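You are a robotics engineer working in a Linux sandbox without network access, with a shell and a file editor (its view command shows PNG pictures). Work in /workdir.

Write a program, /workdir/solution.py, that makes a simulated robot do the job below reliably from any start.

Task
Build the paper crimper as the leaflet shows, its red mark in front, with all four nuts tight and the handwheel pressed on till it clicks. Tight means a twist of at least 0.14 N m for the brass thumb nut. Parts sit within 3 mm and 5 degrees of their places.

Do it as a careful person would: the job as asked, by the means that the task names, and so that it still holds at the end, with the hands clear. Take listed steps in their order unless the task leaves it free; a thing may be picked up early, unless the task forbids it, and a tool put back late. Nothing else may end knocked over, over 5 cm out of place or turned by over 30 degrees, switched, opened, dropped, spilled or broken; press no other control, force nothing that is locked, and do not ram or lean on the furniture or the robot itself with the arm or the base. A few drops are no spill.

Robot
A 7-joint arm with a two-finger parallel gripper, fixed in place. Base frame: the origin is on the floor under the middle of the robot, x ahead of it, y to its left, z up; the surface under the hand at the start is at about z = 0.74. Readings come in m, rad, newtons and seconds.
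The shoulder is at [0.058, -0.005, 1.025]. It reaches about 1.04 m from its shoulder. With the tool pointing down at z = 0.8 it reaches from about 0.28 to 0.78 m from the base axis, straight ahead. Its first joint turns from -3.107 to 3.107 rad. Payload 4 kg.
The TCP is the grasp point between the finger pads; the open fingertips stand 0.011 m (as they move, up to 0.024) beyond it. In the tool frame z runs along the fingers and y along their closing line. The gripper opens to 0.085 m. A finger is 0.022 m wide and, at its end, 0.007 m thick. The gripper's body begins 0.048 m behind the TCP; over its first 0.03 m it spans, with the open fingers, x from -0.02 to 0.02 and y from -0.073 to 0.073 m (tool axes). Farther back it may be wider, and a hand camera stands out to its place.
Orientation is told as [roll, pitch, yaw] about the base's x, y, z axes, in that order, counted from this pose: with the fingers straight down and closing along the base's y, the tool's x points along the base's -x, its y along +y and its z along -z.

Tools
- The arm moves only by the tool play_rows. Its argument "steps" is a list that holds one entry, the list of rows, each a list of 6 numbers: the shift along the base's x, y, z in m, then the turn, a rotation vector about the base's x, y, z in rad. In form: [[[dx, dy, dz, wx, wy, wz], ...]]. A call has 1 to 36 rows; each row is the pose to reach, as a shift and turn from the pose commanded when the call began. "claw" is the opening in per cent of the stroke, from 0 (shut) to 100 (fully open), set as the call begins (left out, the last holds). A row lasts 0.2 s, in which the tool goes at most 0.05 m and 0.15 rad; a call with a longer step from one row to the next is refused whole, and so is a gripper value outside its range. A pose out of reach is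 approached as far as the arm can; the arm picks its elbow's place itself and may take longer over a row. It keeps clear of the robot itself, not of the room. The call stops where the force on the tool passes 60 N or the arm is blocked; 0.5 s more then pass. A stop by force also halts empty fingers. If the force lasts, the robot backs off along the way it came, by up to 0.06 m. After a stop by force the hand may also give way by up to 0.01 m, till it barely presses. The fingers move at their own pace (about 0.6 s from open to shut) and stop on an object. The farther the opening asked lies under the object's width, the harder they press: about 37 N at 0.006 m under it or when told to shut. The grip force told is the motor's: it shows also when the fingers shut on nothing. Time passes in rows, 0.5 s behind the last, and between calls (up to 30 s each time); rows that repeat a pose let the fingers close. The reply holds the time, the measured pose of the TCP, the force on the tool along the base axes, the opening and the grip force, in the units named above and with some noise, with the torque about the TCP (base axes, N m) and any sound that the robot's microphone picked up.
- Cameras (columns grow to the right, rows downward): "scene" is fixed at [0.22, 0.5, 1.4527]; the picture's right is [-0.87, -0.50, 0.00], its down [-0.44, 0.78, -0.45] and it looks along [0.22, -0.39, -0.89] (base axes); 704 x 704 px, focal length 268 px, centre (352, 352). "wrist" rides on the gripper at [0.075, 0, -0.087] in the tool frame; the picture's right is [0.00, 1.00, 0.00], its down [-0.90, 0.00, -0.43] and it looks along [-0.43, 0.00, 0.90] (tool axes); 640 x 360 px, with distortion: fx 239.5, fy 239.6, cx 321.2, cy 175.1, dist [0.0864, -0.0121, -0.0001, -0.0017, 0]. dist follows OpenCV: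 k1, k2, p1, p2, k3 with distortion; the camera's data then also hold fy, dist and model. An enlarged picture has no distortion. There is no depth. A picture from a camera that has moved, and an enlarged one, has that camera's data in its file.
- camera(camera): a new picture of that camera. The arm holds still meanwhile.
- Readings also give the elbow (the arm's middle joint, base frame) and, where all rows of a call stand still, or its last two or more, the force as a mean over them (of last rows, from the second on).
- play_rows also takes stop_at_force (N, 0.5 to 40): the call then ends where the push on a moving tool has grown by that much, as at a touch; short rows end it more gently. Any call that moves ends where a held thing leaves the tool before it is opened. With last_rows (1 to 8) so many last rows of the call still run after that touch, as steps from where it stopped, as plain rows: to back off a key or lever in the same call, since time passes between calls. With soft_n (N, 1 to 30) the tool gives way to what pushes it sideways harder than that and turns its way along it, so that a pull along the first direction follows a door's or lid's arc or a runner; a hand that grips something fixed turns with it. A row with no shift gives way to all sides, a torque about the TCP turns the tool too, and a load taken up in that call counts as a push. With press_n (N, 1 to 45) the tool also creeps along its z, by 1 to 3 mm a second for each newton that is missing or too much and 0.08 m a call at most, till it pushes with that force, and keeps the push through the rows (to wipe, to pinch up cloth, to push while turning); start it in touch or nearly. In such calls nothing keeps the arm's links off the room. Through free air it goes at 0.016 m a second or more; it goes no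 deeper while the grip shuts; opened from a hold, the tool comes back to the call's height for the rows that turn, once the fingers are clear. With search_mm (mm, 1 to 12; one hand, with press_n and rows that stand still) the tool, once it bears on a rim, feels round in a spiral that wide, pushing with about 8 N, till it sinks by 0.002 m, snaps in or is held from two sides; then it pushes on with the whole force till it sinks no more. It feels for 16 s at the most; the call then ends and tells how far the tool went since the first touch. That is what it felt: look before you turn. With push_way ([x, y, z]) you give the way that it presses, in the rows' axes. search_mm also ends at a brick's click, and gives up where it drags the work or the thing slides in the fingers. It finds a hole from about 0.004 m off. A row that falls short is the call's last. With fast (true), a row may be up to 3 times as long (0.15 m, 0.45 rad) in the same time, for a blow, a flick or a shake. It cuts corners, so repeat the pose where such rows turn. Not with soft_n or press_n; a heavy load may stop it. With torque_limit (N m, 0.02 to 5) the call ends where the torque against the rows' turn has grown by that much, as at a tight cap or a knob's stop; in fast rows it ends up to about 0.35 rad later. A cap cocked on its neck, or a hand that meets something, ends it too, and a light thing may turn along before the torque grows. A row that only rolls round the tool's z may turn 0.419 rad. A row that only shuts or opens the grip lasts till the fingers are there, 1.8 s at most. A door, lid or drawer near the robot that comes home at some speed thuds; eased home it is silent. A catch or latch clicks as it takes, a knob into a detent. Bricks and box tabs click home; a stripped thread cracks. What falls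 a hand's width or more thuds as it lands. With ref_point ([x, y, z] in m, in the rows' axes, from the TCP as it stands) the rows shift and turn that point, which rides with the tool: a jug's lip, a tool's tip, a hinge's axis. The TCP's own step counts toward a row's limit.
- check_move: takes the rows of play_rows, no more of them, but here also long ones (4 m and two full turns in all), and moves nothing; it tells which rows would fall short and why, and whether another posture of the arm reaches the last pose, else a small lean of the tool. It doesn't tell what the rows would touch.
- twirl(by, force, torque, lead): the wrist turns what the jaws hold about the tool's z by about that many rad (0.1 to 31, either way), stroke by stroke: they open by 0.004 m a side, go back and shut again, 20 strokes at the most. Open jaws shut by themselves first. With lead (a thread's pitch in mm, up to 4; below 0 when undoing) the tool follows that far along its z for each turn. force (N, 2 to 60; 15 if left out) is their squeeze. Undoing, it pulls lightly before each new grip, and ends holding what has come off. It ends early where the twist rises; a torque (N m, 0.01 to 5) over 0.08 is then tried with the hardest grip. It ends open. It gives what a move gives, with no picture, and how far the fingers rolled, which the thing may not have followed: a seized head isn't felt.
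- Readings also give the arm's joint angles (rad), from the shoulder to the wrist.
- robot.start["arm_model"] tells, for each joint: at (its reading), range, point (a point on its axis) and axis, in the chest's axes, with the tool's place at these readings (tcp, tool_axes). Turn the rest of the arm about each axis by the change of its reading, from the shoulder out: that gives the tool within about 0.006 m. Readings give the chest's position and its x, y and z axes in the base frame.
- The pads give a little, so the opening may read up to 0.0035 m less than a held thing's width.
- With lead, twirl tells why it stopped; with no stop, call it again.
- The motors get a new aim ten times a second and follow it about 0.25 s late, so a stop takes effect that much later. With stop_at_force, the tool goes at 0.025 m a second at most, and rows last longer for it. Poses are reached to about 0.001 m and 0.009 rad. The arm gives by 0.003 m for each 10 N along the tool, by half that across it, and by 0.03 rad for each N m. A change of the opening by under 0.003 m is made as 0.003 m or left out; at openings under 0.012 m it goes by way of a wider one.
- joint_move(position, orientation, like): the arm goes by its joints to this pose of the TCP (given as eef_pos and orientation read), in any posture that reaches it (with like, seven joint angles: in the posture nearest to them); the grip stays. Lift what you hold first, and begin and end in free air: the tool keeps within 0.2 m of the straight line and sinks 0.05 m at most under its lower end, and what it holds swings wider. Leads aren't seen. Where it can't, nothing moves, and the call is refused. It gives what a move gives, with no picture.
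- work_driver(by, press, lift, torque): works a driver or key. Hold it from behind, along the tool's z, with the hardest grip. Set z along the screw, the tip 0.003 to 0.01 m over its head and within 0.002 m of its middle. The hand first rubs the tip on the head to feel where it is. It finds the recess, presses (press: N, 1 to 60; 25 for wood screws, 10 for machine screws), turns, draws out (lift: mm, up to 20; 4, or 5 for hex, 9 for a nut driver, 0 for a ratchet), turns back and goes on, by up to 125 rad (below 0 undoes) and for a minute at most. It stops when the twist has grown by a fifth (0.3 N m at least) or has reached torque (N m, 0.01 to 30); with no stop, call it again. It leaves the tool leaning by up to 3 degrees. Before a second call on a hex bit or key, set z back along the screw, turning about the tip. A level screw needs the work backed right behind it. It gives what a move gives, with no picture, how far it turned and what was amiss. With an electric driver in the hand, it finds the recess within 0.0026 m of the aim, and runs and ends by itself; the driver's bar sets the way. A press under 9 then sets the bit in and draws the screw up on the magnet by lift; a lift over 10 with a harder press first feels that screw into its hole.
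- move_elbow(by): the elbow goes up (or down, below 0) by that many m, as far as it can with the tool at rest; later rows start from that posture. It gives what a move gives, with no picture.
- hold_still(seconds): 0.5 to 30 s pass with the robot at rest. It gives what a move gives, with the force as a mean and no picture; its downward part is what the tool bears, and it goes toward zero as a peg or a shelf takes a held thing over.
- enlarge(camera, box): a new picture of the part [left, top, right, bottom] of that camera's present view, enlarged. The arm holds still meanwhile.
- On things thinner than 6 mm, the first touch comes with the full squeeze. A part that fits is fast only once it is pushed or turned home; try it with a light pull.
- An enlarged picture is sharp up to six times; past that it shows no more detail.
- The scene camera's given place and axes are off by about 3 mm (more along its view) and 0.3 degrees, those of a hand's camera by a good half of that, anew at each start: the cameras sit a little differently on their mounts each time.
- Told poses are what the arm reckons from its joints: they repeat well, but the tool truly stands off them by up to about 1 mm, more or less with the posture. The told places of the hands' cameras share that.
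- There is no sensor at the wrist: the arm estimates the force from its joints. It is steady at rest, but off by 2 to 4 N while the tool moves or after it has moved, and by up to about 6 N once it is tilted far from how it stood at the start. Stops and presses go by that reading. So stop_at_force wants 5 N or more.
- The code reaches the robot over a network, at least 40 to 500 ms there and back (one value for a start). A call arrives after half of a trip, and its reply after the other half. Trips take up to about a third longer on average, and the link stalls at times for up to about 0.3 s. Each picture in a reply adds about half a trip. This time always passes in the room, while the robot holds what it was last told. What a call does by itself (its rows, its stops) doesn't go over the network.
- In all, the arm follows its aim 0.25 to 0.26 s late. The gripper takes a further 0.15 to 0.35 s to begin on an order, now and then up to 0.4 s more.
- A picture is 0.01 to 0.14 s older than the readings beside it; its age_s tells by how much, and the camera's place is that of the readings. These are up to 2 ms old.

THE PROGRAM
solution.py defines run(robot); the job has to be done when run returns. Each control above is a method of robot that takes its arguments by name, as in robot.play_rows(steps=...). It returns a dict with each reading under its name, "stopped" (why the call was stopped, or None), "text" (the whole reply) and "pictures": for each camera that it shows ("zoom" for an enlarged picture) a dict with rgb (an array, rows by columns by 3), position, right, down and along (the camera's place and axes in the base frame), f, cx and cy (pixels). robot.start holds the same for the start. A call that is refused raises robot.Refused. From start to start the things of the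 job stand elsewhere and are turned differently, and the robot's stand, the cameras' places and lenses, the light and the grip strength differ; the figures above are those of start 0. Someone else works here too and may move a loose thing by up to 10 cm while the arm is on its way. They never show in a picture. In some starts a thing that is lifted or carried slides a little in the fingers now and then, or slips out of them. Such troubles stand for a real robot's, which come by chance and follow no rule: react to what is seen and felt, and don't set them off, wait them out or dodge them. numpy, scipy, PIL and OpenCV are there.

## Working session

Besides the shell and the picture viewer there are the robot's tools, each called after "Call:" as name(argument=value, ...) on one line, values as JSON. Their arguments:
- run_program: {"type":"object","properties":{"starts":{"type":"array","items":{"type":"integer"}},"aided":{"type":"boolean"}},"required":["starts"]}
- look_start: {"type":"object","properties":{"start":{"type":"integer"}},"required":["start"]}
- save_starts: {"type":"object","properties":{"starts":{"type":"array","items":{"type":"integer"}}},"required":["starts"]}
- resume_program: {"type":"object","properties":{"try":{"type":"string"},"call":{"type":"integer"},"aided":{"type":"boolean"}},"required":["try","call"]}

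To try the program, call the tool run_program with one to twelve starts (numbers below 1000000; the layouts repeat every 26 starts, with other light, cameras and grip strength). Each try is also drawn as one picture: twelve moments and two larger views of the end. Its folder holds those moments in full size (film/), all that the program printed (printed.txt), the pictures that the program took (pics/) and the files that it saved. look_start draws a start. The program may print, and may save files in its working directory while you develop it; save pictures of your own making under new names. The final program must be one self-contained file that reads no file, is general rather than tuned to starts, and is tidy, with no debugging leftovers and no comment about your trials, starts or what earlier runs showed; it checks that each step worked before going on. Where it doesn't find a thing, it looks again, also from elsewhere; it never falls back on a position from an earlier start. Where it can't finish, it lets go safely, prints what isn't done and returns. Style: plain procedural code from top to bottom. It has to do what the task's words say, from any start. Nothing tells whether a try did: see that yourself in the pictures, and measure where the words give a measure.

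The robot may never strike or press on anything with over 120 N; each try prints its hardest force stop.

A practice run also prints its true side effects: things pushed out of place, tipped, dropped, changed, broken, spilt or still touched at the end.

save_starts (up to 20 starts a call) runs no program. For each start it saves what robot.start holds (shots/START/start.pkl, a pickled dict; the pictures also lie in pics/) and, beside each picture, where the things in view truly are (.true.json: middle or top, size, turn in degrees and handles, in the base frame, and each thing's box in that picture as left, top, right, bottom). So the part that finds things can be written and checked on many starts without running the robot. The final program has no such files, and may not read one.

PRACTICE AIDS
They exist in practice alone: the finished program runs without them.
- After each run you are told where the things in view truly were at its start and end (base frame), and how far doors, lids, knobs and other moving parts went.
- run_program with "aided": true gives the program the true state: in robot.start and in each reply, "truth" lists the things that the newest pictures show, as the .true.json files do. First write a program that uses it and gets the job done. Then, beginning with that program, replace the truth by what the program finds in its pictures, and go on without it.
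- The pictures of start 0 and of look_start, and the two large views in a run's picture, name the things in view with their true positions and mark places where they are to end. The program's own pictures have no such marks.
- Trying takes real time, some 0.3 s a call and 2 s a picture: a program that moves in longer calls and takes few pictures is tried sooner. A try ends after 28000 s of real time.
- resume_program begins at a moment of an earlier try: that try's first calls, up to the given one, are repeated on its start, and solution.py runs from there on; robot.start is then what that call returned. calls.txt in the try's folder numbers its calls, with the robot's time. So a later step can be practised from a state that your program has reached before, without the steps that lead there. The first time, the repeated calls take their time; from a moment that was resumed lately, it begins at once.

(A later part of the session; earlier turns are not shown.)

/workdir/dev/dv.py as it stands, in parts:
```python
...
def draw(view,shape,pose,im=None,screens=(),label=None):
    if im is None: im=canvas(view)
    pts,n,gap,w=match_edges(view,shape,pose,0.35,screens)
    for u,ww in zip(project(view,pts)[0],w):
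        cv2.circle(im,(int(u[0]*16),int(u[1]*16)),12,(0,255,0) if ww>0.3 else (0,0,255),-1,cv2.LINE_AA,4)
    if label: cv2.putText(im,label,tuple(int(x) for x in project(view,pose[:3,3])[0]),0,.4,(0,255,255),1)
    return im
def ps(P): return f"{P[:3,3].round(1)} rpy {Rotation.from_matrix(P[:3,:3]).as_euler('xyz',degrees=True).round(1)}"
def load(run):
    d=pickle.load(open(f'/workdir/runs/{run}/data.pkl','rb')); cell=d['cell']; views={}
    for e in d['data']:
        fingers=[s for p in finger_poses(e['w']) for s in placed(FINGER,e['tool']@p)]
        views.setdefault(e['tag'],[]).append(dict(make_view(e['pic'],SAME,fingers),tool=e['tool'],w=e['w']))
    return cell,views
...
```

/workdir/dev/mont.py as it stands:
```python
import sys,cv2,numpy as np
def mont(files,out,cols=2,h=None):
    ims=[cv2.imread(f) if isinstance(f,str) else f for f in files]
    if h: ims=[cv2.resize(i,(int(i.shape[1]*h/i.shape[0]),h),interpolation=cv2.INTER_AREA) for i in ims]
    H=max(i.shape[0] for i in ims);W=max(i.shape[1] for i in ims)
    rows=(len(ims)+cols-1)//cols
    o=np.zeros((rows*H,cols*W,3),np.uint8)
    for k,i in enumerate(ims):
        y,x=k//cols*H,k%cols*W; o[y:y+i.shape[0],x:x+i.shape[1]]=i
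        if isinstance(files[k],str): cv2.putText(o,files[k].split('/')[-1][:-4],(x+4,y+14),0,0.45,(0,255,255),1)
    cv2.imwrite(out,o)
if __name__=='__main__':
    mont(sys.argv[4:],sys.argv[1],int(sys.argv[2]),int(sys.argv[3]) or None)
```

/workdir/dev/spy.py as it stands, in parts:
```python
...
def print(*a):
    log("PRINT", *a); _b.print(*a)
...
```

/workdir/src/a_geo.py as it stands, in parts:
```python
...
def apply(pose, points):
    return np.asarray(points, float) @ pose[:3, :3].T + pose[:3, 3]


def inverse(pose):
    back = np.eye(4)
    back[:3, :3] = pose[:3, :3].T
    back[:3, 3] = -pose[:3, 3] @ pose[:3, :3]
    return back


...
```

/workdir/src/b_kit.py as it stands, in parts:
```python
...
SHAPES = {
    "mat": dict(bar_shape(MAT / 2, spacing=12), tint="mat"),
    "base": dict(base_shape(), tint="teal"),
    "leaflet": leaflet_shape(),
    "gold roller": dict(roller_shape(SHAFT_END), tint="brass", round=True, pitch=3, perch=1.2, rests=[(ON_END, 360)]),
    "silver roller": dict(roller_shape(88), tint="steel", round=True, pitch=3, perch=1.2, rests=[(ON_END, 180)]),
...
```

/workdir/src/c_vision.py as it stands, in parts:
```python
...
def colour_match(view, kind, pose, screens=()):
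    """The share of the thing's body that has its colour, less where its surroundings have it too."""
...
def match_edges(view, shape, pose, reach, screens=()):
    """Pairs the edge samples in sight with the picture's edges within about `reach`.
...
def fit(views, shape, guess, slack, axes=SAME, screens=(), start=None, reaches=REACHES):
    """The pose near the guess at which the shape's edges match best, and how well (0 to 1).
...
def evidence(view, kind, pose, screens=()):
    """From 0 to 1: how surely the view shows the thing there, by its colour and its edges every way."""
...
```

Call:
run_program(starts=[0,1])

```text
start 0: the program ran to its end; ended at 235 s after 130 calls; force stops 0; side effects: crimper table1 is still touched; picture: runs/008_start0/film.png
truly, at the start (base frame, m): crimper base middle [0.51, 0.336, 0.798], turned 145.0 degrees; bearing block middle [0.146, 0.441, 0.764], turned -162.0 degrees; bearing block middle [0.283, 0.604, 0.764], turned -102.0 degrees; bearing block middle [0.339, 0.53, 0.764], turned -45.0 degrees; bearing block middle [0.226, 0.533, 0.764], turned 138.0 degrees; silver fluted roller middle [0.399, 0.236, 0.765], turned 45.0 degrees; gold fluted roller middle [0.358, 0.186, 0.765], turned 45.0 degrees; feed table middle [0.289, 0.438, 0.768], turned -45.0 degrees; paper guide peg middle [0.494, 0.121, 0.761], turned 48.0 degrees; bearing cap middle [0.561, 0.179, 0.752], turned -65.0 degrees; feed table middle [0.231, 0.333, 0.768], turned 63.0 degrees; paper guide peg middle [0.545, 0.052, 0.761], turned -92.0 degrees; bearing cap middle [0.8, 0.149, 0.751], turned 134.0 degrees; brass thumb nut middle [0.692, 0.176, 0.753], turned -45.0 degrees; brass thumb nut middle [0.728, 0.141,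 0.753], turned -45.0 degrees; brass thumb nut middle [0.634, 0.131, 0.753], turned -5.0 degrees
truly, at the end (base frame, m): crimper base middle [0.51, 0.336, 0.798], turned 145.0 degrees; bearing block middle [0.447, 0.378, 0.778], turned 146.0 degrees; bearing block middle [0.572, 0.293, 0.778], turned -34.0 degrees; bearing block middle [0.339, 0.53, 0.764], turned -45.0 degrees; bearing block middle [0.226, 0.533, 0.764], turned 138.0 degrees; silver fluted roller middle [0.51, 0.336, 0.788], turned 56.0 degrees; gold fluted roller middle [0.358, 0.186, 0.765], turned 45.0 degrees; feed table middle [0.485, 0.3, 0.782], turned 146.0 degrees; paper guide peg middle [0.494, 0.121, 0.761], turned 48.0 degrees; bearing cap middle [0.561, 0.179, 0.752], turned -65.0 degrees; feed table middle [0.535, 0.372, 0.883], turned -34.0 degrees; bearing cap middle [0.8, 0.149, 0.751], turned 134.0 degrees; brass thumb nut middle [0.692, 0.176, 0.753], turned -45.0 degrees; brass thumb nut middle [0.728, 0.141, 0.753], turned -45.0 degrees; brass thumb nut middle [0.634, 0.131, 0.753], turned -5.0 degrees; brass thumb nut middle [0.685, 0.098, 0.753], turned -45.0 degrees
p(cell, step, seat)
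    ~~~~~~~^^^^^^^^^^^^^^^^^^
  File "solution.py", line 1306, in line_up
    measure_base(cell, step)
    ~~~~~~~~~~~~^^^^^^^^^^^^
  File "solution.py", line 1283, in measure_base
    raise Trouble("the base is not where it was")
<run_path>.Trouble: the base is not where it was

start 1: the program ran to its end; ended at 176 s after 67 calls; force stops 0; side effects: none; picture: runs/008_start1/film.png
truly, at the start (base frame, m): crimper base middle [0.426, 0.454, 0.798], turned -43.0 degrees; bearing block middle [0.334, 0.622, 0.764], turned 139.0 degrees; bearing block middle [0.274, 0.65, 0.764], turned -78.0 degrees; bearing block middle [0.153, 0.672, 0.764], turned -35.0 degrees; bearing block middle [0.227, 0.49, 0.764], turned 180.0 degrees; silver fluted roller middle [0.341, 0.362, 0.765], turned 47.0 degrees; gold fluted roller middle [0.303, 0.31, 0.765], turned 47.0 degrees; feed table middle [0.226, 0.58, 0.768], turned 137.0 degrees; paper guide peg middle [0.454, 0.291, 0.761], turned 92.0 degrees; bearing cap middle [0.441, 0.148, 0.751], turned 135.0 degrees; feed table middle [0.138, 0.509, 0.768], turned 60.0 degrees; paper guide peg middle [0.516, 0.114, 0.761], turned 50.0 degrees; bearing cap middle [0.591, 0.385, 0.752], turned 30.0 degrees; brass thumb nut middle [0.637, 0.313, 0.753], turned -43.0 degrees; brass thumb nut middle [0.673, 0.279, 0.753], turned -43.0 degrees; brass thumb nut middle [0.607, 0.272, 0.753], turned 61.0 degrees
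truly, at the end (base frame, m): crimper base middle [0.426, 0.454, 0.798], turned -43.0 degrees; bearing block middle [0.334, 0.622, 0.764], turned 139.0 degrees; bearing block middle [0.481, 0.402, 0.778], turned -43.0 degrees; bearing block middle [0.371, 0.504, 0.778], turned -43.0 degrees; bearing block middle [0.227, 0.49, 0.764], turned 180.0 degrees; silver fluted roller middle [0.341, 0.362, 0.765], turned 47.0 degrees; gold fluted roller middle [0.303, 0.31, 0.765], turned 47.0 degrees; feed table middle [0.226, 0.58, 0.768], turned 137.0 degrees; paper guide peg middle [0.454, 0.291, 0.761], turned 92.0 degrees; bearing cap middle [0.441, 0.148, 0.751], turned 135.0 degrees; feed table middle [0.138, 0.509, 0.768], turned 60.0 degrees; paper guide peg middle [0.516, 0.114, 0.761], turned 50.0 degrees; bearing cap middle [0.591, 0.385, 0.752], turned 30.0 degrees; brass thumb nut middle [0.637, 0.313, 0.753], turned -43.0 degrees; brass thumb nut middle [0.673, 0.279, 0.753], turned -43.0 degrees; brass thumb nut middle [0.607, 0.272, 0.753], turned 61.0 degrees
 ~~~~~~~^^^^^^^^^^^^
  File "solution.py", line 1189, in pick_up
    look_closely(cell, thing, 6)
    ~~~~~~~~~~~~^^^^^^^^^^^^^^^^
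  File "solution.py", line 1166, in look_closely
    raise Trouble(f"the {thing['kind']} is not where it was")
<run_path>.Trouble: the silver roller is not where it was
```

```bash
cd /workdir && grep -v "^\[ *[0-9]*\] #" runs/008_start0/log.txt | cut -c1-200 | head -90; python3 dev/mont.py /tmp/a.png 4 280 runs/008_start0/v0{03,04,05,06,17,18,19,20,21,24,25,26,27,28,29,32,33,34,35,36}*.jpg
```

```text
[    31] base [509.84 336.28 761.39] rpy [  0.    0.  -34.6] corr [-0.95 -0.54 -0.53] rpy [0.  0.  0.1]
[    82] gold roller [349.76 194.69 764.09] rpy [-180.    90.   135.1] 0.55
[    82] silver roller [398.98 236.85 764.05] rpy [-180.    90.   135.1] 0.55
[    82] feed table [288.75 438.2  767.89] rpy [  0.  -0. -45.] 0.8
[    82] feed table [230.98 333.72 767.89] rpy [-0.  -0.  63.6] 0.75
[    82] handwheel [561.82 120.83 772.39] rpy [-180.   90.  135.] 0.62
[    82] bearing block [146.15 440.92 763.39] rpy [ -0.   -0.  107.5] 0.71
[    82] bearing block [282.51 604.12 763.39] rpy [  0.   -0.  -11.9] 0.64
[    82] bearing block [338.18 530.28 763.39] rpy [-0.   0.  45.3] 0.58
[    82] bearing block [225.93 533.34 763.39] rpy [ 0.   0.  47.6] 0.49
[    82] bearing cap [560.48 179.3  751.39] rpy [ 0.   0.  24.6] 0.73
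[    82] bearing cap [799.97 149.5  749.6 ] rpy [-4.5  8.9 45.1] 0.53
[    82] thumb nut [727.96 140.68 751.57] rpy [ -4.   -1.8 -44.9] 0.76
[    82] thumb nut [692.37 176.21 750.1 ] rpy [ -3.1  -0.4 -45. ] 0.58
[    82] thumb nut [685.68  98.95 752.69] rpy [ -0.   -0.  -45.3] 0.56
[    82] thumb nut [634.53 130.55 752.69] rpy [  0.   -0.  -35.1] 0.46
[    82] guide peg [497.74 117.25 754.19] rpy [-180.     0.   -56.1] 0.62
[    82] guide peg [544.47  51.85 754.19] rpy [180.   0. -33.] 0.51
[    82] peg stand [504.55  65.92 756.66] rpy [-10.5   2.9 -52.3] 0.53
[    82] peg stand [470.44 101.66 755.39] rpy [ -0.    0.  -39.4] 0.46
[    82] CHECKPOINT 0 call 21
[    82] ===== lower left block
[   103] v001 look [('bearing block', '[145.73 440.74 763.39] rpy [  0.   -0.  107.7]')] 0.90 moved [-0.41 -0.18 -0.  ]
[   103] plan {'width': 16, 'cost': np.float64(3.466377082115335), 'gap': 14, 'release': 8, 'direct': True}
[   108] v002 look [('bearing block', '[145.94 440.73 762.97] rpy [  0.1   0.  107.6]')] 0.85 moved [ 0.2  -0.01 -0.41]
[   128] v003 grip [('bearing block', '[447.3  377.83 877.3 ] rpy [-0.1  0.5 55.9]')] 0.79 change [-0.03 -0.11 -0.33 -0.32 -0.23 -0.07]
[   128] v004 base [('base', '[509.59 336.02 761.41] rpy [  0.    0.  -34.5]')] 0.49 change [-0.24 -0.26  0.02  0.   -0.    0.09]
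[   135] lined up [ 0.15 -0.09 87.49] rpy [ 0.1 -0.2 -0.2]
[   144] left 70.5925393190928 [-0.3  1.1  0.7]
[   149] v005 grip [('bearing block', '[446.21 377.57 873.75] rpy [ 0.   1.4 55.9]')] 0.33 change [-0.35  0.05 -0.13  0.17 -1.21 -0.13]
[   150] v006 base [('base', '[509.54 336.11 761.44] rpy [  0.    0.  -34.5]')] 0.48 change [-0.05  0.09  0.03  0.   -0.    0.01]
[   154] lined up [-0.2  -0.1  87.09] rpy [-0.   0.2 -0.1]
[   183] left 0.7909740891742558 [-0.9  0.5  1.6]
[   188] v007 check [('bearing block', '[447.28 378.84 776.79] rpy [-0.3  0.2 55.5]')] 0.62 off [-0.43  0.27 -0.66 -0.28 -0.15 -0.07]
[   188] CHECKPOINT 1 call 49
[   188] ===== lower right block
[   192] v008 look [('bearing block', '[282.19 604.28 763.39] rpy [  0.   -0.  -11.9]')] 0.83 moved [-0.32  0.16 -0.  ]
[   192] plan {'width': 16, 'cost': np.float64(3.768177257697172), 'gap': 14, 'release': 8, 'direct': True}
[   196] v009 look [('bearing block', '[282.16 604.1  763.38] rpy [  0.   -0.  -11.8]')] 0.75 moved [-0.03 -0.18 -0.  ]
[   213] v010 grip [('bearing block', '[571.27 293.16 877.74] rpy [-0.3  0.  55.2]')] 0.81 change [ 0.36 -0.1   0.17 -0.28  0.22  0.19]
[   214] v011 base [('base', '[509.47 336.05 761.46] rpy [  0.    0.  -34.6]')] 0.53 change [-0.07 -0.06  0.02  0.    0.   -0.13]
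[   218] lined up [-0.19 -0.52 87.86] rpy [ 0.1 -0.2  0.2]
[   240] left 0.05142169434816424 [-2.5 -0.3  3.1]
[   247] v012 check [('bearing block', '[571.61 293.36 777.1 ] rpy [-0.3  0.  55.3]')] 0.60 off [ 0.41 -0.1  -0.36 -0.15 -0.2  -0.13]
[   247] CHECKPOINT 2 call 70
[   247] ===== silver roller
[   251] v013 look [('silver roller', '[398.61 236.29 763.83] rpy [180.   90.  135.1]')] 0.51 moved [-0.36 -0.56 -0.22]
[   252] plan {'width': 31, 'cost': np.float64(4.424526478059268), 'gap': 14, 'release': 8, 'direct': True}
[   257] v014 look [('silver roller', '[399.01 236.54 763.99] rpy [  0.   90.  -45.1]')] 0.47 moved [0.4  0.25 0.16]
[   276] v015 grip [('silver roller', '[508.68 336.42 876.66] rpy [91.9 89.7 57.2]')] 0.18 change [-0.17 -0.07 -0.02 -0.    0.03  0.03]
[   277] v016 base [('base', '[509.48 336.14 761.6 ] rpy [ -0.    0.  -34.6]')] 0.55 change [ 0.01  0.08  0.14 -0.    0.   -0.04]
[   281] v017 grip [('silver roller', '[509.85 336.54 818.68] rpy [-122.7   89.9 -157.3]')] 0.29 change [ 0.06 -0.09  0.04  0.    0.14 -0.17]
[   282] v018 base [('base', '[509.49 336.5  761.48] rpy [ -0.    0.  -34.6]')] 0.53 change [ 0.01  0.36 -0.12 -0.    0.    0.04]
[   284] lined up [-22.29   1.34   0.06] rpy [-0.  -0.2  0.4]
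[   294] left -0.5123159980083756 [0.3 0.1 1.9]
[   301] v019 check [('silver roller', '[509.24 336.08 787.5 ] rpy [-10.7  89.7 -45.5]')] 0.23 off [-0.26 -0.42 -0.48 -0.2  -0.2  -0.17]
[   301] CHECKPOINT 3 call 94
[   301] ===== front feed table
[   305] v020 look [('feed table', '[288.88 438.03 767.88] rpy [  0.   0. -45.]')] 0.90 moved [ 0.13 -0.17 -0.01]
[   307] plan {'width': 40, 'cost': np.float64(7.219953313099876), 'gap': 14, 'release': 4, 'direct': True}
[   312] v021 look [('feed table', '[289.11 437.98 767.88] rpy [ -0.   0. -45.]')] 0.89 moved [ 0.24 -0.06  0.  ]
[   330] v022 grip [('feed table', '[483.92 300.45 881.72] rpy [  0.1  -0.4 145.7]')] 0.80 change [-0.44 -0.04  0.36 -0.04 -0.38 -0.14]
[   332] v023 base [('base', '[509.46 336.39 761.43] rpy [ -0.    0.  -34.5]')] 0.74 change [-0.04 -0.11 -0.05 -0.    0.    0.06]
[   338] v024 grip [('feed table', '[484.68 300.35 803.36] rpy [  0.1  -0.2 145.2]')] 0.86 change [-0.09  0.    0.17 -0.01 -0.15  0.04]
[   340] v025 base [('base', '[509.75 336.39 761.37] rpy [ -0.    0.  -34.5]')] 0.67 change [ 0.29 -0.   -0.07 -0.    0.    0.02]
[   343] lined up [-0.85  0.68 13.09] rpy [ 0.2  0.3 -0.3]
[   356] left 0.09104208241967626 [-1.2 -0.4  3.6]
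[   365] v026 check [('feed table', '[484.49 300.17 781.22] rpy [  0.2  -0.  -34.3]')] 0.88 off [-0.32  0.03 -0.65  0.13 -0.12  0.26]
[   365] CHECKPOINT 4 call 118
[   365] ===== rear feed table
[   369] v027 look [('feed table', '[231.06 333.67 767.47] rpy [ 0.3 -0.5 63.5]')] 0.91 moved [ 0.08 -0.05 -0.42]
[   370] plan {'width': 40, 'cost': np.float64(7.266443404524923), 'gap': 14, 'release': 4, 'direct': True}
[   374] v028 look [('feed table', '[230.96 333.07 767.88] rpy [ 0.  -0.  63.5]')] 0.88 moved [-0.1  -0.6   0.42]
[   390] v029 grip [('feed table', '[534.64 372.44 881.58] rpy [  0.5  -0.4 -34.3]')] 0.82 change [ 0.51 -0.03  0.42  0.05  0.34 -0.09]
[   391] v030 base [('base', '[509.75 336.39 761.37] rpy [ -0.    0.  -34.5]')] 0.00 change [0. 0. 0. 0. 0. 0.]
[   391] Traceback (most recent call last):
  File "solution.py", line 1430, in run
    put_on(cell,step,fetch(cell,step))
    ~~~~~~^^^^^^^^^^^^^^^^^^^^^^^^^^^^
  File "solution.py", line 1339, in put_on
    line_up(cell, step, seat)
    ~~~~~~~^^^^^^^^^^^^^^^^^^
  File "solution.py", line 1306, in line_up
    measure_base(cell, step)
    ~~~~~~~~~~~~^^^^^^^^^^^^
  File "solution.py", line 1283, in measure_base
    raise Trouble("the base is not where it was")
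<run_path>.Trouble: the base is not where it was

[   391] PRINT p(cell, step, seat)[ WARN:0@0.045] global loadsave.cpp:275 findDecoder imread_('runs/008_start0/v032*.jpg'): can't open/read file: check file path/integrity
[ WARN:0@0.045] global loadsave.cpp:275 findDecoder imread_('runs/008_start0/v033*.jpg'): can't open/read file: check file path/integrity
[ WARN:0@0.045] global loadsave.cpp:275 findDecoder imread_('runs/008_start0/v034*.jpg'): can't open/read file: check file path/integrity
[ WARN:0@0.045] global loadsave.cpp:275 findDecoder imread_('runs/008_start0/v035*.jpg'): can't open/read file: check file path/integrity
[ WARN:0@0.045] global loadsave.cpp:275 findDecoder imread_('runs/008_start0/v036*.jpg'): can't open/read file: check file path/integrity
Traceback (most recent call last):
  File "/workdir/dev/mont.py", line 13, in <module>
    mont(sys.argv[4:],sys.argv[1],int(sys.argv[2]),int(sys.argv[3]) or None)
    ~~~~^^^^^^^^^^^^^^^^^^^^^^^^^^^^^^^^^^^^^^^^^^^^^^^^^^^^^^^^^^^^^^^^^^^^
  File "/workdir/dev/mont.py", line 4, in mont
    if h: ims=[cv2.resize(i,(int(i.shape[1]*h/i.shape[0]),h),interpolation=cv2.INTER_AREA) for i in ims]
                                 ^^^^^^^
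AttributeError: 'NoneType' object has no attribute 'shape'
```

View /tmp/a.png

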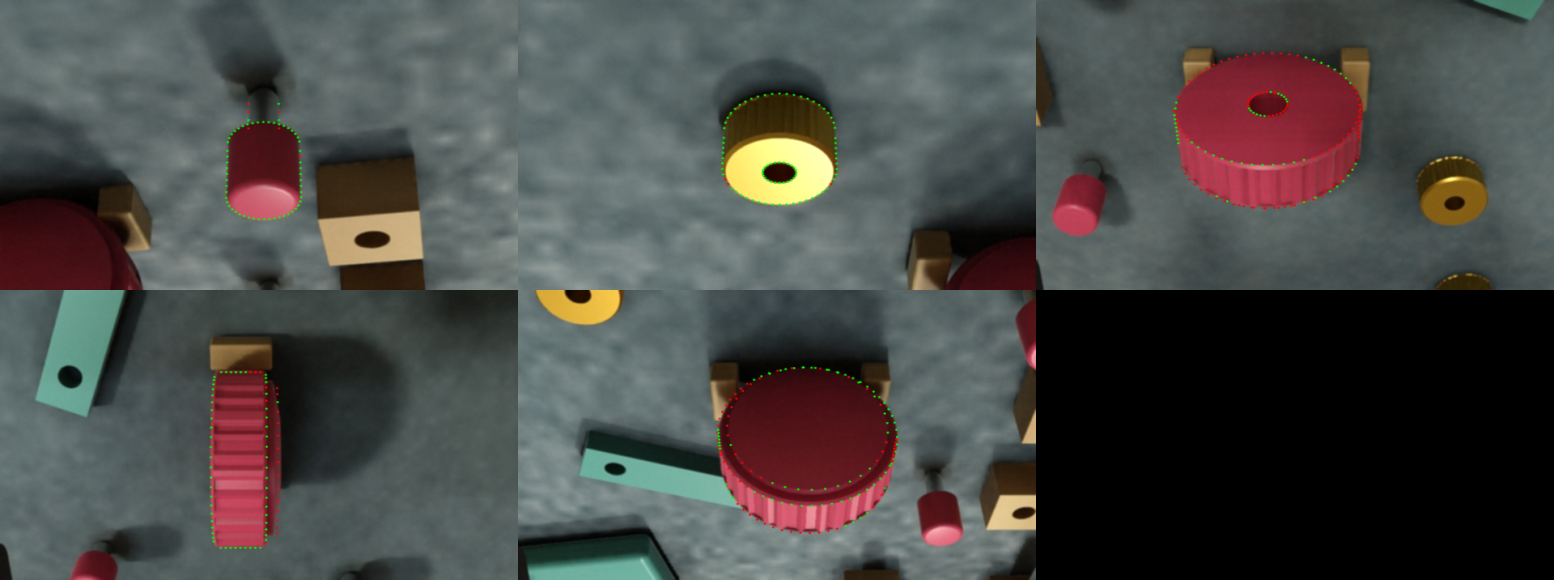

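```bash
cd /workdir && cat > dev/m.sh <<'EOF'
#!/bin/bash
# m.sh run cols height n1 n2 ...
r=$1; c=$2; h=$3; shift 3; f=""
for n in "$@"; do f="$f $(ls /workdir/runs/$r/v$(printf %03d $n)_*.jpg 2>/dev/null)"; done
rm -f /tmp/a.png; python3 /workdir/dev/mont.py /tmp/a.png $c $h $f
EOF
chmod +x dev/m.sh; dev/m.sh 008_start0 4 270 1 2 3 4 5 7 13 14 15 16 17 19 21 22 23 25 26 29 30; sed -n '/v004/,/v005/p' runs/008_start0/log.txt | cut -c1-330
```

```text
[   128] v004 base [('base', '[509.59 336.02 761.41] rpy [  0.    0.  -34.5]')] 0.49 change [-0.24 -0.26  0.02  0.   -0.    0.09]
[   132] #34 play_rows {'steps': '5 rows to [ 0.4  0.2 -9.   0.5 -0.2 -0.4]', 'stop_at_force': 8} -> t=80.7 p=[448.1 379.3 893.4] o=[  -0.4    0.4 -124.7] F=[-0.7, 0.3, -0.1] M=[-0.1, -0.18, 0.0] w=16.0 g=30.1 q=[0.391, 0.796, -0.714, 1.368, 0.525, 1.164, -0.192]  
[   135] #35 play_rows {'steps': '3 rows to [-0.1 -1.  -4.  -0.2  0.   0.2]', 'stop_at_force': 8} -> t=81.9 p=[448.1 378.3 889.4] o=[  -0.4    0.4 -124.7] F=[-1.0, 0.8, -0.2] M=[-0.26, -0.15, -0.05] w=16.0 g=30.2 q=[0.389, 0.799, -0.71, 1.377, 0.529, 1.152, -0.194]  
[   135] lined up [ 0.15 -0.09 87.49] rpy [ 0.1 -0.2 -0.2]
[   139] #36 play_rows {'steps': '7 rows to [-0.1  0.  -6.5 -0.2  0.   0.2]', 'stop_at_force': 8} -> t=83.9 p=[448.1 377.9 882.6] o=[   0.     0.2 -124.7] F=[-0.3, 0.7, -0.5] M=[-0.11, -0.04, 0.11] w=16.0 g=30.1 q=[0.398, 0.806, -0.702, 1.384, 0.538, 1.143, -0.202]  
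[   144] #37 play_rows {'steps': '20 rows to [ -0.1   0.4 -77.7   0.2   0.2   0.2]', 'stop_at_force': 12} -> t=85.7 p=[449.2 379.1 872.5] o=[  -0.2    0.1 -124.3] F=[-0.3, 1.1, 0.7] M=[0.08, -0.26, -0.12] w=16.0 g=30.0 q=[0.401, 0.822, -0.693, 1.388, 0.541, 1.124, -0.197] stopped in row 6: the force on the tool changed by as muc
[   144] left 70.5925393190928 [-0.3  1.1  0.7]
[   148] #38 play_rows {'steps': '7 rows to [-1.2 -0.8 25.4  0.1  0.  -0.3]', 'stop_at_force': 25} -> t=87.7 p=[446.7 378.2 898. ] o=[  -0.2   -0.1 -124.3] F=[-0.4, -0.3, 0.1] M=[0.1, -0.12, -0.16] w=16.0 g=30.2 q=[0.4, 0.789, -0.705, 1.36, 0.517, 1.18, -0.182]  
[   149] #39 enlarge {'camera': 'wrist', 'box': [169, 125, 471, 295]} [('zoom', (358, 640, 3), 512.8)]
[   149] v005 grip [('bearing block', '[446.21 377.57 873.75] rpy [ 0.   1.4 55.9]')] 0.33 change [-0.35  0.05 -0.13  0.17 -1.21 -0.13]
```

View /tmp/a.png

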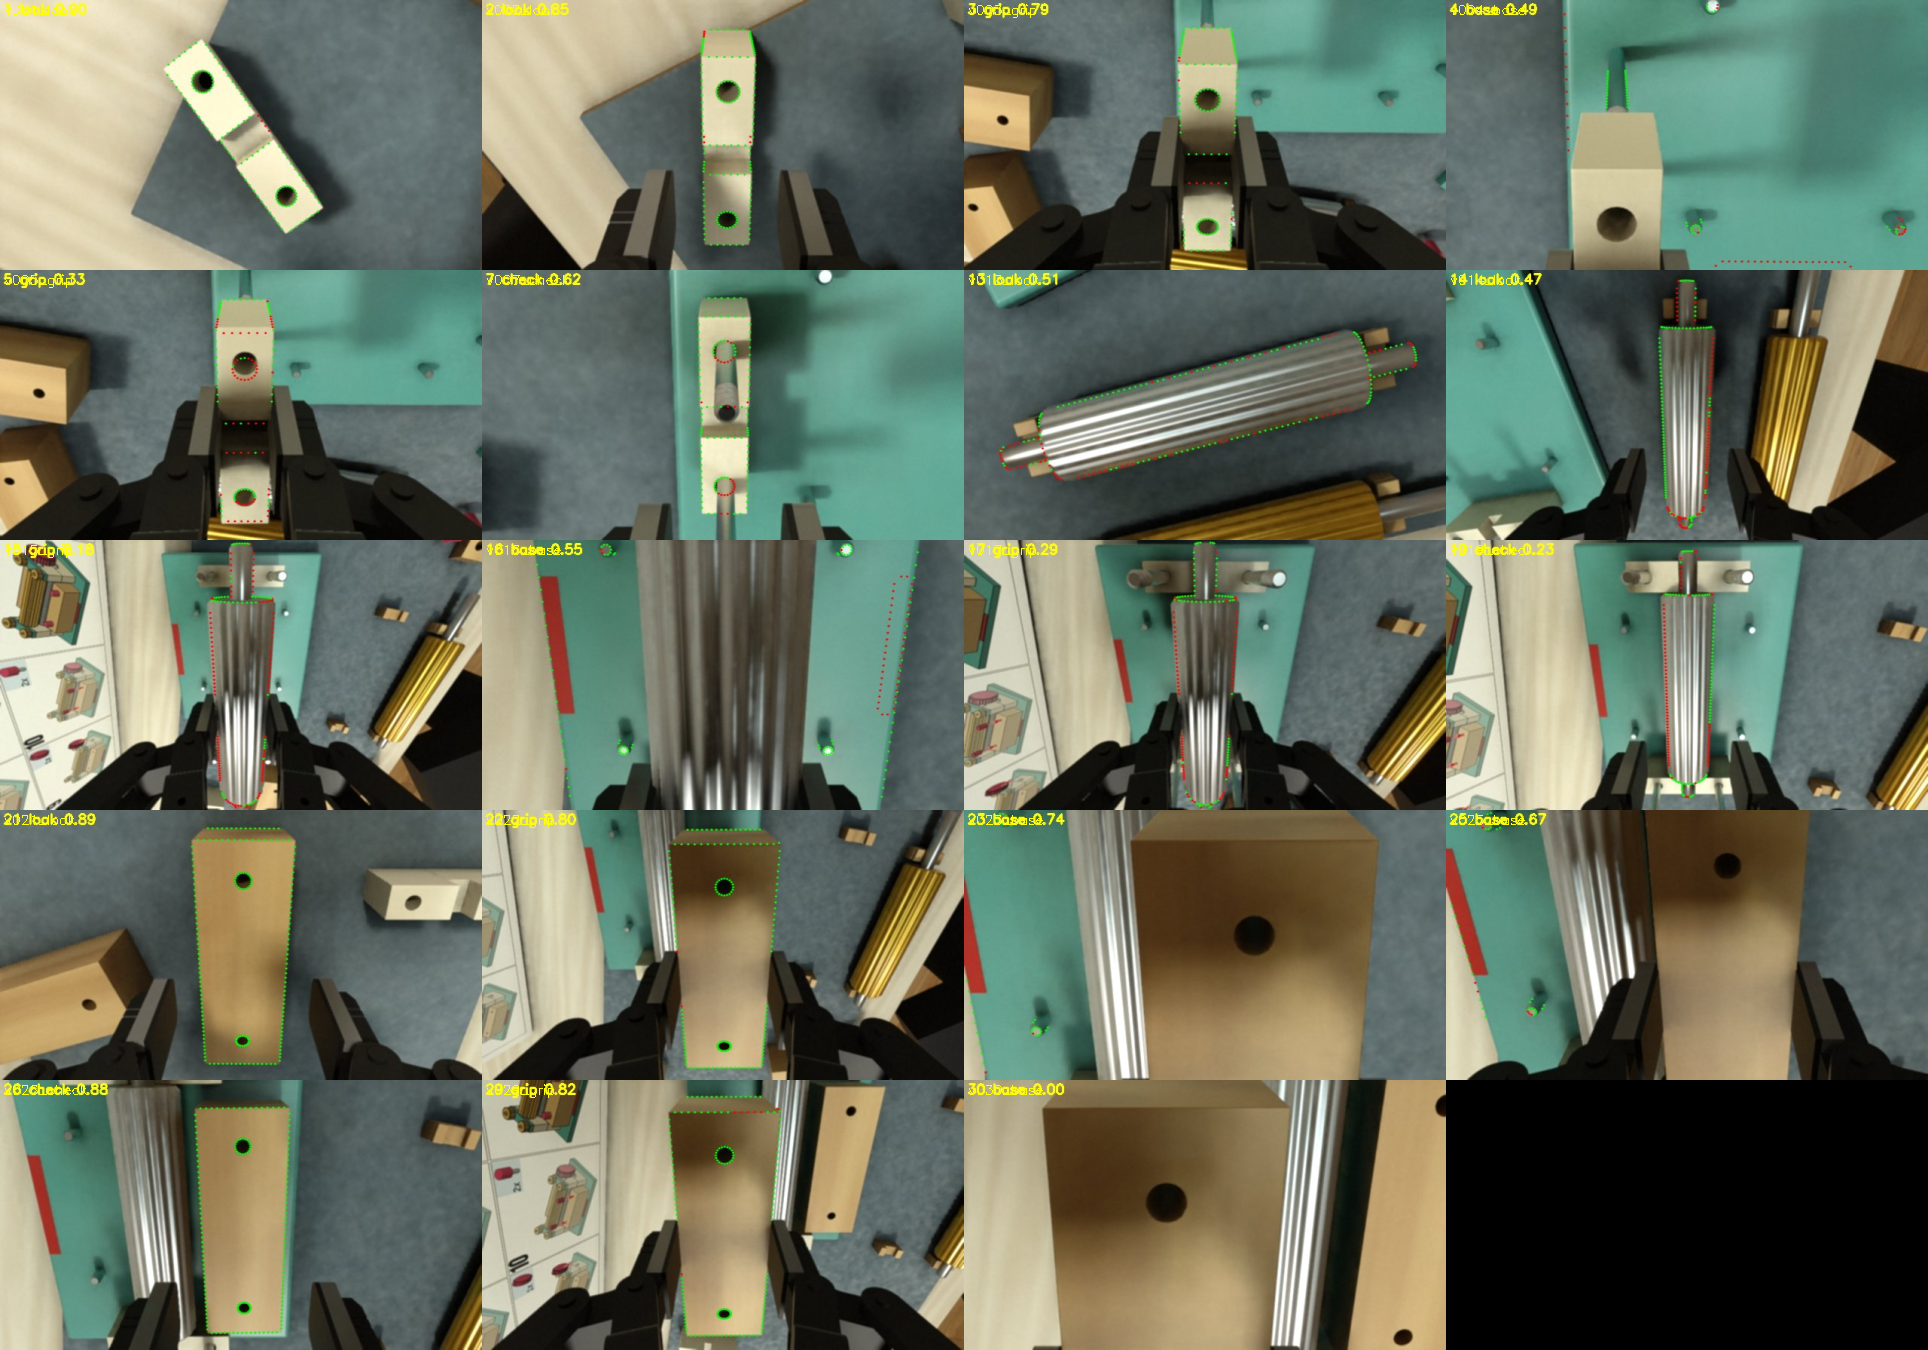

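```bash
cd /workdir && cat >> dev/dv.py <<'EOF'
def lv(run,n):
    d=pickle.load(open(glob.glob(f'/workdir/runs/{run}/v{n:03d}_*.pkl')[0],'rb')); d['view']['image']=d['view']['image'].astype(np.float32); return d
DEG=np.array((1,1,1,57.3,57.3,57.3))
def log(*a): pass
def show(*a): pass
EOF
cat > /tmp/t12.py <<'EOF'
exec(open('dev/dv.py').read())
d3,d5=lv('008_start0',3),lv('008_start0',5)
for d in (d3,d5):
    v=d['view']; k,p=d['items'][0]
    q,m=fit([v],SHAPES[k],p,(4,.3,4,.5,10,.5),v['tool'])
    print(ps(inverse(v['tool'])@q),m,evidence(v,k,q))
EOF
python3 /tmp/t12.py; sed -n '/v005/,/v007/p' runs/008_start0/log.txt | cut -c1-230;  grep -v "^\[ *[0-9]*\] #" runs/008_start1/log.txt | cut -c1-200 | sed -n '1,50p'
```

```text
[ 0.1 -0.1 24.3] rpy [179.4  -0.1  -0.1] 0.8236756896908942 0.862987214285328
[ 0.  -0.1 24.1] rpy [-180.    -4.5   -0.2] 0.8522585028681492 0.7972757171009781
[   149] v005 grip [('bearing block', '[446.21 377.57 873.75] rpy [ 0.   1.4 55.9]')] 0.33 change [-0.35  0.05 -0.13  0.17 -1.21 -0.13]
[   150] #40 enlarge {'camera': 'wrist', 'box': [255, 98, 450, 208]} [('zoom', (358, 640, 3), 787.0)]
[   150] v006 base [('base', '[509.54 336.11 761.44] rpy [  0.    0.  -34.5]')] 0.48 change [-0.05  0.09  0.03  0.   -0.    0.01]
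[   153] #41 play_rows {'steps': '3 rows to [ 1.1  0.5 -5.2  1.2 -0.8 -0.4]', 'stop_at_force': 8} -> t=89.2 p=[448.4 377.9 892.9] o=[  -0.6    1.5 -124.8] F=[-1.2, 0.3, 0.2] M=[0.04, -0.29, -0.01] w=16.0 g=31.2 q=[0.382, 0.782, -0
[   154] #42 play_rows {'steps': '2 rows to [-0.7  0.4 -3.6 -0.3 -0.3  0.1]', 'stop_at_force': 8} -> t=90.2 p=[447.7 378.2 888.9] o=[  -0.1    1.2 -124.8] F=[-0.9, 0.0, 0.1] M=[-0.02, -0.24, 0.14] w=16.0 g=30.6 q=[0.393, 0.785, -0
[   154] lined up [-0.2  -0.1  87.09] rpy [-0.   0.2 -0.1]
[   159] #43 play_rows {'steps': '7 rows to [-0.   0.1 -6.1  0.2 -0.1  0.1]', 'stop_at_force': 8} -> t=92.3 p=[447.7 378.8 883.5] o=[   0.2    1.7 -124.8] F=[-2.0, -0.3, -0.8] M=[0.07, -0.32, 0.03] w=16.0 g=30.6 q=[0.394, 0.787, -
[   175] #44 play_rows {'steps': '20 rows to [ -0.   -0.5 -78.7  -0.    0.5   0.1]', 'stop_at_force': 12} -> t=96.9 p=[447.6 378.5 806.1] o=[  -0.2    1.6 -124.8] F=[-1.2, -0.4, 4.0] M=[0.07, -0.22, 0.01] w=16.0 g=30.9 q=[0.421, 0
[   183] #45 play_rows {'steps': '9 rows to [ 0.1 -0.2 -6.8 -0.2  0.1  0.2]', 'stop_at_force': 6} -> t=99.4 p=[447.5 378.5 802.6] o=[  -0.4    1.6 -124.7] F=[-0.9, 0.5, 1.6] M=[-0.02, -0.2, 0.02] w=16.0 g=29.8 q=[0.421, 0.894, -0.
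[   183] left 0.7909740891742558 [-0.9  0.5  1.6]
[   185] #46 play_rows {'steps': '1 rows to [0. 0. 0. 0. 0. 0.]', 'claw': 28.235294117647058} -> t=100.9 p=[447.5 378.7 802.5] o=[  -0.2    0.9 -124.7] F=[-1.0, 0.2, 0.5] M=[-0.12, -0.15, 0.01] w=24.3 g=0.0 q=[0.428, 0.897, -0.62,
[   186] #47 play_rows {'steps': '6 rows to [-0.2 -0.4 28.  -0.  -0.  -0. ]', 'stop_at_force': 15} -> t=102.7 p=[447.6 378.5 830.5] o=[  -0.2    1.  -124.7] F=[-1.6, 0.2, -0.3] M=[-0.16, -0.14, -0.27] w=24.3 g=0.1 q=[0.419, 0.857,
[   187] #48 play_rows {'steps': '3 rows to [ 0.   0.  55.4 -0.  -0.  -0. ]'} -> t=103.9 p=[447.3 377.7 886.2] o=[  -0.1    1.1 -124.6] F=[-0.4, 0.4, 0.3] M=[-0.1, -0.17, -0.15] w=24.3 g=0.0 q=[0.405, 0.782, -0.67, 1.401, 0.506, 1
[   188] #49 enlarge {'camera': 'wrist', 'box': [223, 102, 419, 212]} [('zoom', (358, 640, 3), 785.2)]
[   188] v007 check [('bearing block', '[447.28 378.84 776.79] rpy [-0.3  0.2 55.5]')] 0.62 off [-0.43  0.27 -0.66 -0.28 -0.15 -0.07]
[    36] base [425.95 453.56 761.4 ] rpy [  0.    0.  -42.8] corr [ 0.45  0.3  -0.34] rpy [ 0.2  0.  -0. ]
[    97] gold roller [293.7  317.62 764.1 ] rpy [42.9 90.   0. ] 0.58
[    97] silver roller [341.38 361.74 762.25] rpy [  0.   88.8 -42.7] 0.69
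[    97] feed table [225.49 579.74 767.9 ] rpy [  0.    0.  -42.9] 0.87
[    97] feed table [137.76 508.53 767.9 ] rpy [-0.  -0.  59.5] 0.82
[    97] handwheel [507.91 252.38 772.39] rpy [-180.    90.   136.9] 0.57
[    97] bearing block [333.61 621.45 763.4 ] rpy [-0. -0. 49.] 0.82
[    97] bearing block [226.26 489.28 763.4 ] rpy [-0.  -0.  89.7] 0.77
[    97] bearing block [273.76 649.64 763.4 ] rpy [-0.   0.  11.4] 0.76
[    97] bearing block [152.55 671.83 763.4 ] rpy [ 0.   0.  55.2] 0.61
[    97] bearing cap [591.22 384.87 751.4 ] rpy [ -0.   -0.  120.5] 0.69
[    97] bearing cap [441.25 146.59 750.12] rpy [  0.1 -11.4  44.3] 0.66
[    97] thumb nut [673.62 278.96 752.01] rpy [ -3.7  -2.9 -42.7] 0.81
[    97] thumb nut [632.83 235.34 752.7 ] rpy [ -0.   -0.  -37.3] 0.51
[    97] thumb nut [607.41 272.73 752.7 ] rpy [ -0.   -0.  -32.9] 0.48
[    97] thumb nut [636.73 313.59 752.7 ] rpy [ -0.    0.  -32.9] 0.44
[    97] guide peg [516.17 113.52 766.46] rpy [ -3.1  -2.7 -53.7] 0.78
[    97] guide peg [458.13 288.25 754.2 ] rpy [180.    0.  -42.8] 0.53
[    97] peg stand [452.55 196.19 756.83] rpy [ -6.4  11.1 -38. ] 0.55
[    97] peg stand [415.77 230.6  756.85] rpy [ -5.2  16.9 -41. ] 0.54
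[    97] CHECKPOINT 0 call 21
[    97] ===== lower left block
[   126] v001 look [('bearing block', '[152.69 671.73 763.4 ] rpy [-0.   0.  55.3]')] 0.95 moved [ 0.14 -0.1   0.  ]
[   126] plan {'width': 16, 'cost': np.float64(3.465484871852423), 'gap': 14, 'release': 8, 'direct': True}
[   132] v002 look [('bearing block', '[152.51 671.95 763.4 ] rpy [-0.   0.  55.3]')] 0.81 moved [-0.18  0.22 -0.  ]
[   151] v003 grip [('bearing block', '[371.12 504.   876.7 ] rpy [-0.3  0.2 47.3]')] 0.73 change [ 0.27 -0.01  0.14 -0.01 -0.23 -0.08]
[   154] v004 base [('base', '[425.52 453.24 761.6 ] rpy [ -0.   -0.  -42.7]')] 0.76 change [-0.43 -0.31  0.2  -0.   -0.    0.11]
[   159] lined up [-0.28  0.34 87.65] rpy [-0.  -0.3 -0. ]
[   181] left -0.040969076507735736 [-0.3 -2.2  4.2]
[   193] v005 check [('bearing block', '[370.44 503.92 777.24] rpy [-0.2  0.1 47.2]')] 0.58 off [ 0.03 -0.19 -0.36 -0.18 -0.04 -0.09]
[   193] CHECKPOINT 1 call 42
[   193] ===== lower right block
[   197] v006 look [('bearing block', '[273.91 649.99 763.4 ] rpy [-0.  -0.  11.4]')] 0.92 moved [0.15 0.36 0.  ]
[   197] plan {'width': 16, 'cost': np.float64(3.55492724198359), 'gap': 14, 'release': 8, 'direct': True}
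[   202] v007 look [('bearing block', '[273.43 649.91 763.4 ] rpy [-0.   0.  11.4]')] 0.91 moved [-0.48 -0.09 -0.  ]
[   220] v008 grip [('bearing block', '[480.95 401.62 877.73] rpy [-0.5  0.3 46.7]')] 0.74 change [-0.19 -0.03 -0.29 -0.18 -0.15  0.16]
[   222] v009 base [('base', '[425.64 453.2  761.68] rpy [ -0.    0.  -42.9]')] 0.79 change [ 0.12 -0.04  0.08  0.    0.   -0.18]
[   228] lined up [ 0.47 -0.48 87.22] rpy [0.1 0.3 0.4]
[   249] left -0.2822216200316916 [ 0.2 -1.6  3.9]
[   256] v010 check [('bearing block', '[481.06 401.89 777.3 ] rpy [-0.1  0.1 47.1]')] 0.63 off [ 0.46 -0.26 -0.38 -0.2  -0.    0.03]
[   256] CHECKPOINT 2 call 63
[   256] ===== silver roller
[   262] v011 look [('silver roller', '[340.9  361.42 763.83] rpy [ -0.   90.  -42.9]')] 0.53 moved [-0.48 -0.33  1.58]
[   262] plan {'width': 31, 'cost': np.float64(4.5468740463255735), 'gap': 14, 'release': 8, 'direct': True}
[   268] v012 look [('silver roller', '[341.48 362.13 763.92] rpy [ -0.   90.  -42.8]')] 0.38 moved [0.57 0.71 0.08]
[   268] Traceback (most recent call last):
  File "solution.py", line 1430, in run
    put_on(cell,step,fetch(cell,step))
                     ~~~~~^^^^^^^^^^^
  File "solution.py", line 1264, in fetch
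```

```bash
cd /workdir && cat > /tmp/t13.py <<'EOF'
exec(open('dev/dv.py').read())
ims=[]
for run,n in (('008_start0',13),('008_start0',14),('008_start0',15),('008_start0',19),('008_start1',11),('008_start1',12)):
    d=lv(run,n); v=d['view']; k,p=d['items'][0]
    for reach in (1.5,):
        pts,ways,gaps,w=match_edges(v,SHAPES[k],p,reach,d['screens'])
        loc=apply(inverse(p),pts); wl=ways@p[:3,:3]
        r=np.hypot(loc[:,0],loc[:,1]); out=np.sign((wl[:,:2]*loc[:,:2]).sum(1)); ax=np.sign(wl[:,2]*loc[:,2])
        body=(r>15.2); shaft=(np.abs(r-5)<.05)&(np.abs(loc[:,2])>66.5)&(np.abs(wl[:,2])<.3); end=(np.abs(np.abs(loc[:,2])-66)<.1)&(np.abs(wl[:,2])>.6)
        f=lambda m,s:f"{np.median((gaps*s)[m]):.2f}({m.sum()},{w[m].mean():.2f})" if m.any() else '-'
        side=np.sign(loc[:,1])
        print(run,n,'body',f(body&(side>0),out),f(body&(side<0),out),'shaft',f(shaft&(side>0),out),f(shaft&(side<0),out),'ends',f(end&(loc[:,2]>0),ax),f(end&(loc[:,2]<0),ax),'colour',round(colour_match(v,k,p,d['screens']),2))
    im=draw(v,SHAPES[k],p,screens=d['screens']); ims.append(im)
cv2.imwrite('/tmp/a.png',np.hstack([cv2.resize(i[:,230:410],None,fx=2.5,fy=2.5,interpolation=cv2.INTER_CUBIC) for i in (ims[1],ims[2],ims[3],ims[5])]))
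EOF
python3 /tmp/t13.py
```

```text
008_start0 13 body 0.06(50,0.73) 0.13(50,0.73) shaft -0.12(16,0.66) -0.14(16,0.71) ends -0.03(20,0.90) -0.16(19,0.62) colour 0.74
008_start0 14 body 0.07(50,0.96) 1.35(50,0.25) shaft -0.97(12,0.16) 0.07(12,0.79) ends 0.00(19,0.97) -0.36(11,0.57) colour 0.73
008_start0 15 body 1.16(38,0.20) 0.79(38,0.35) shaft 0.53(10,0.42) -0.47(10,0.44) ends -0.01(37,0.70) -0.42(5,0.72) colour 0.7
008_start0 19 body 1.38(50,0.09) 0.08(50,0.73) shaft -0.17(13,0.60) -1.21(1,0.06) ends 0.03(19,0.79) -0.12(13,0.81) colour 0.45
008_start1 11 body -0.03(50,0.70) -0.03(50,0.86) shaft -0.05(16,0.58) 0.42(14,0.54) ends -0.04(19,0.85) -0.11(19,0.64) colour 0.71
008_start1 12 body 0.12(50,0.94) 0.46(50,0.44) shaft -1.69(12,0.06) 0.13(12,0.59) ends 0.18(11,0.67) 0.07(19,0.89) colour 0.55
```

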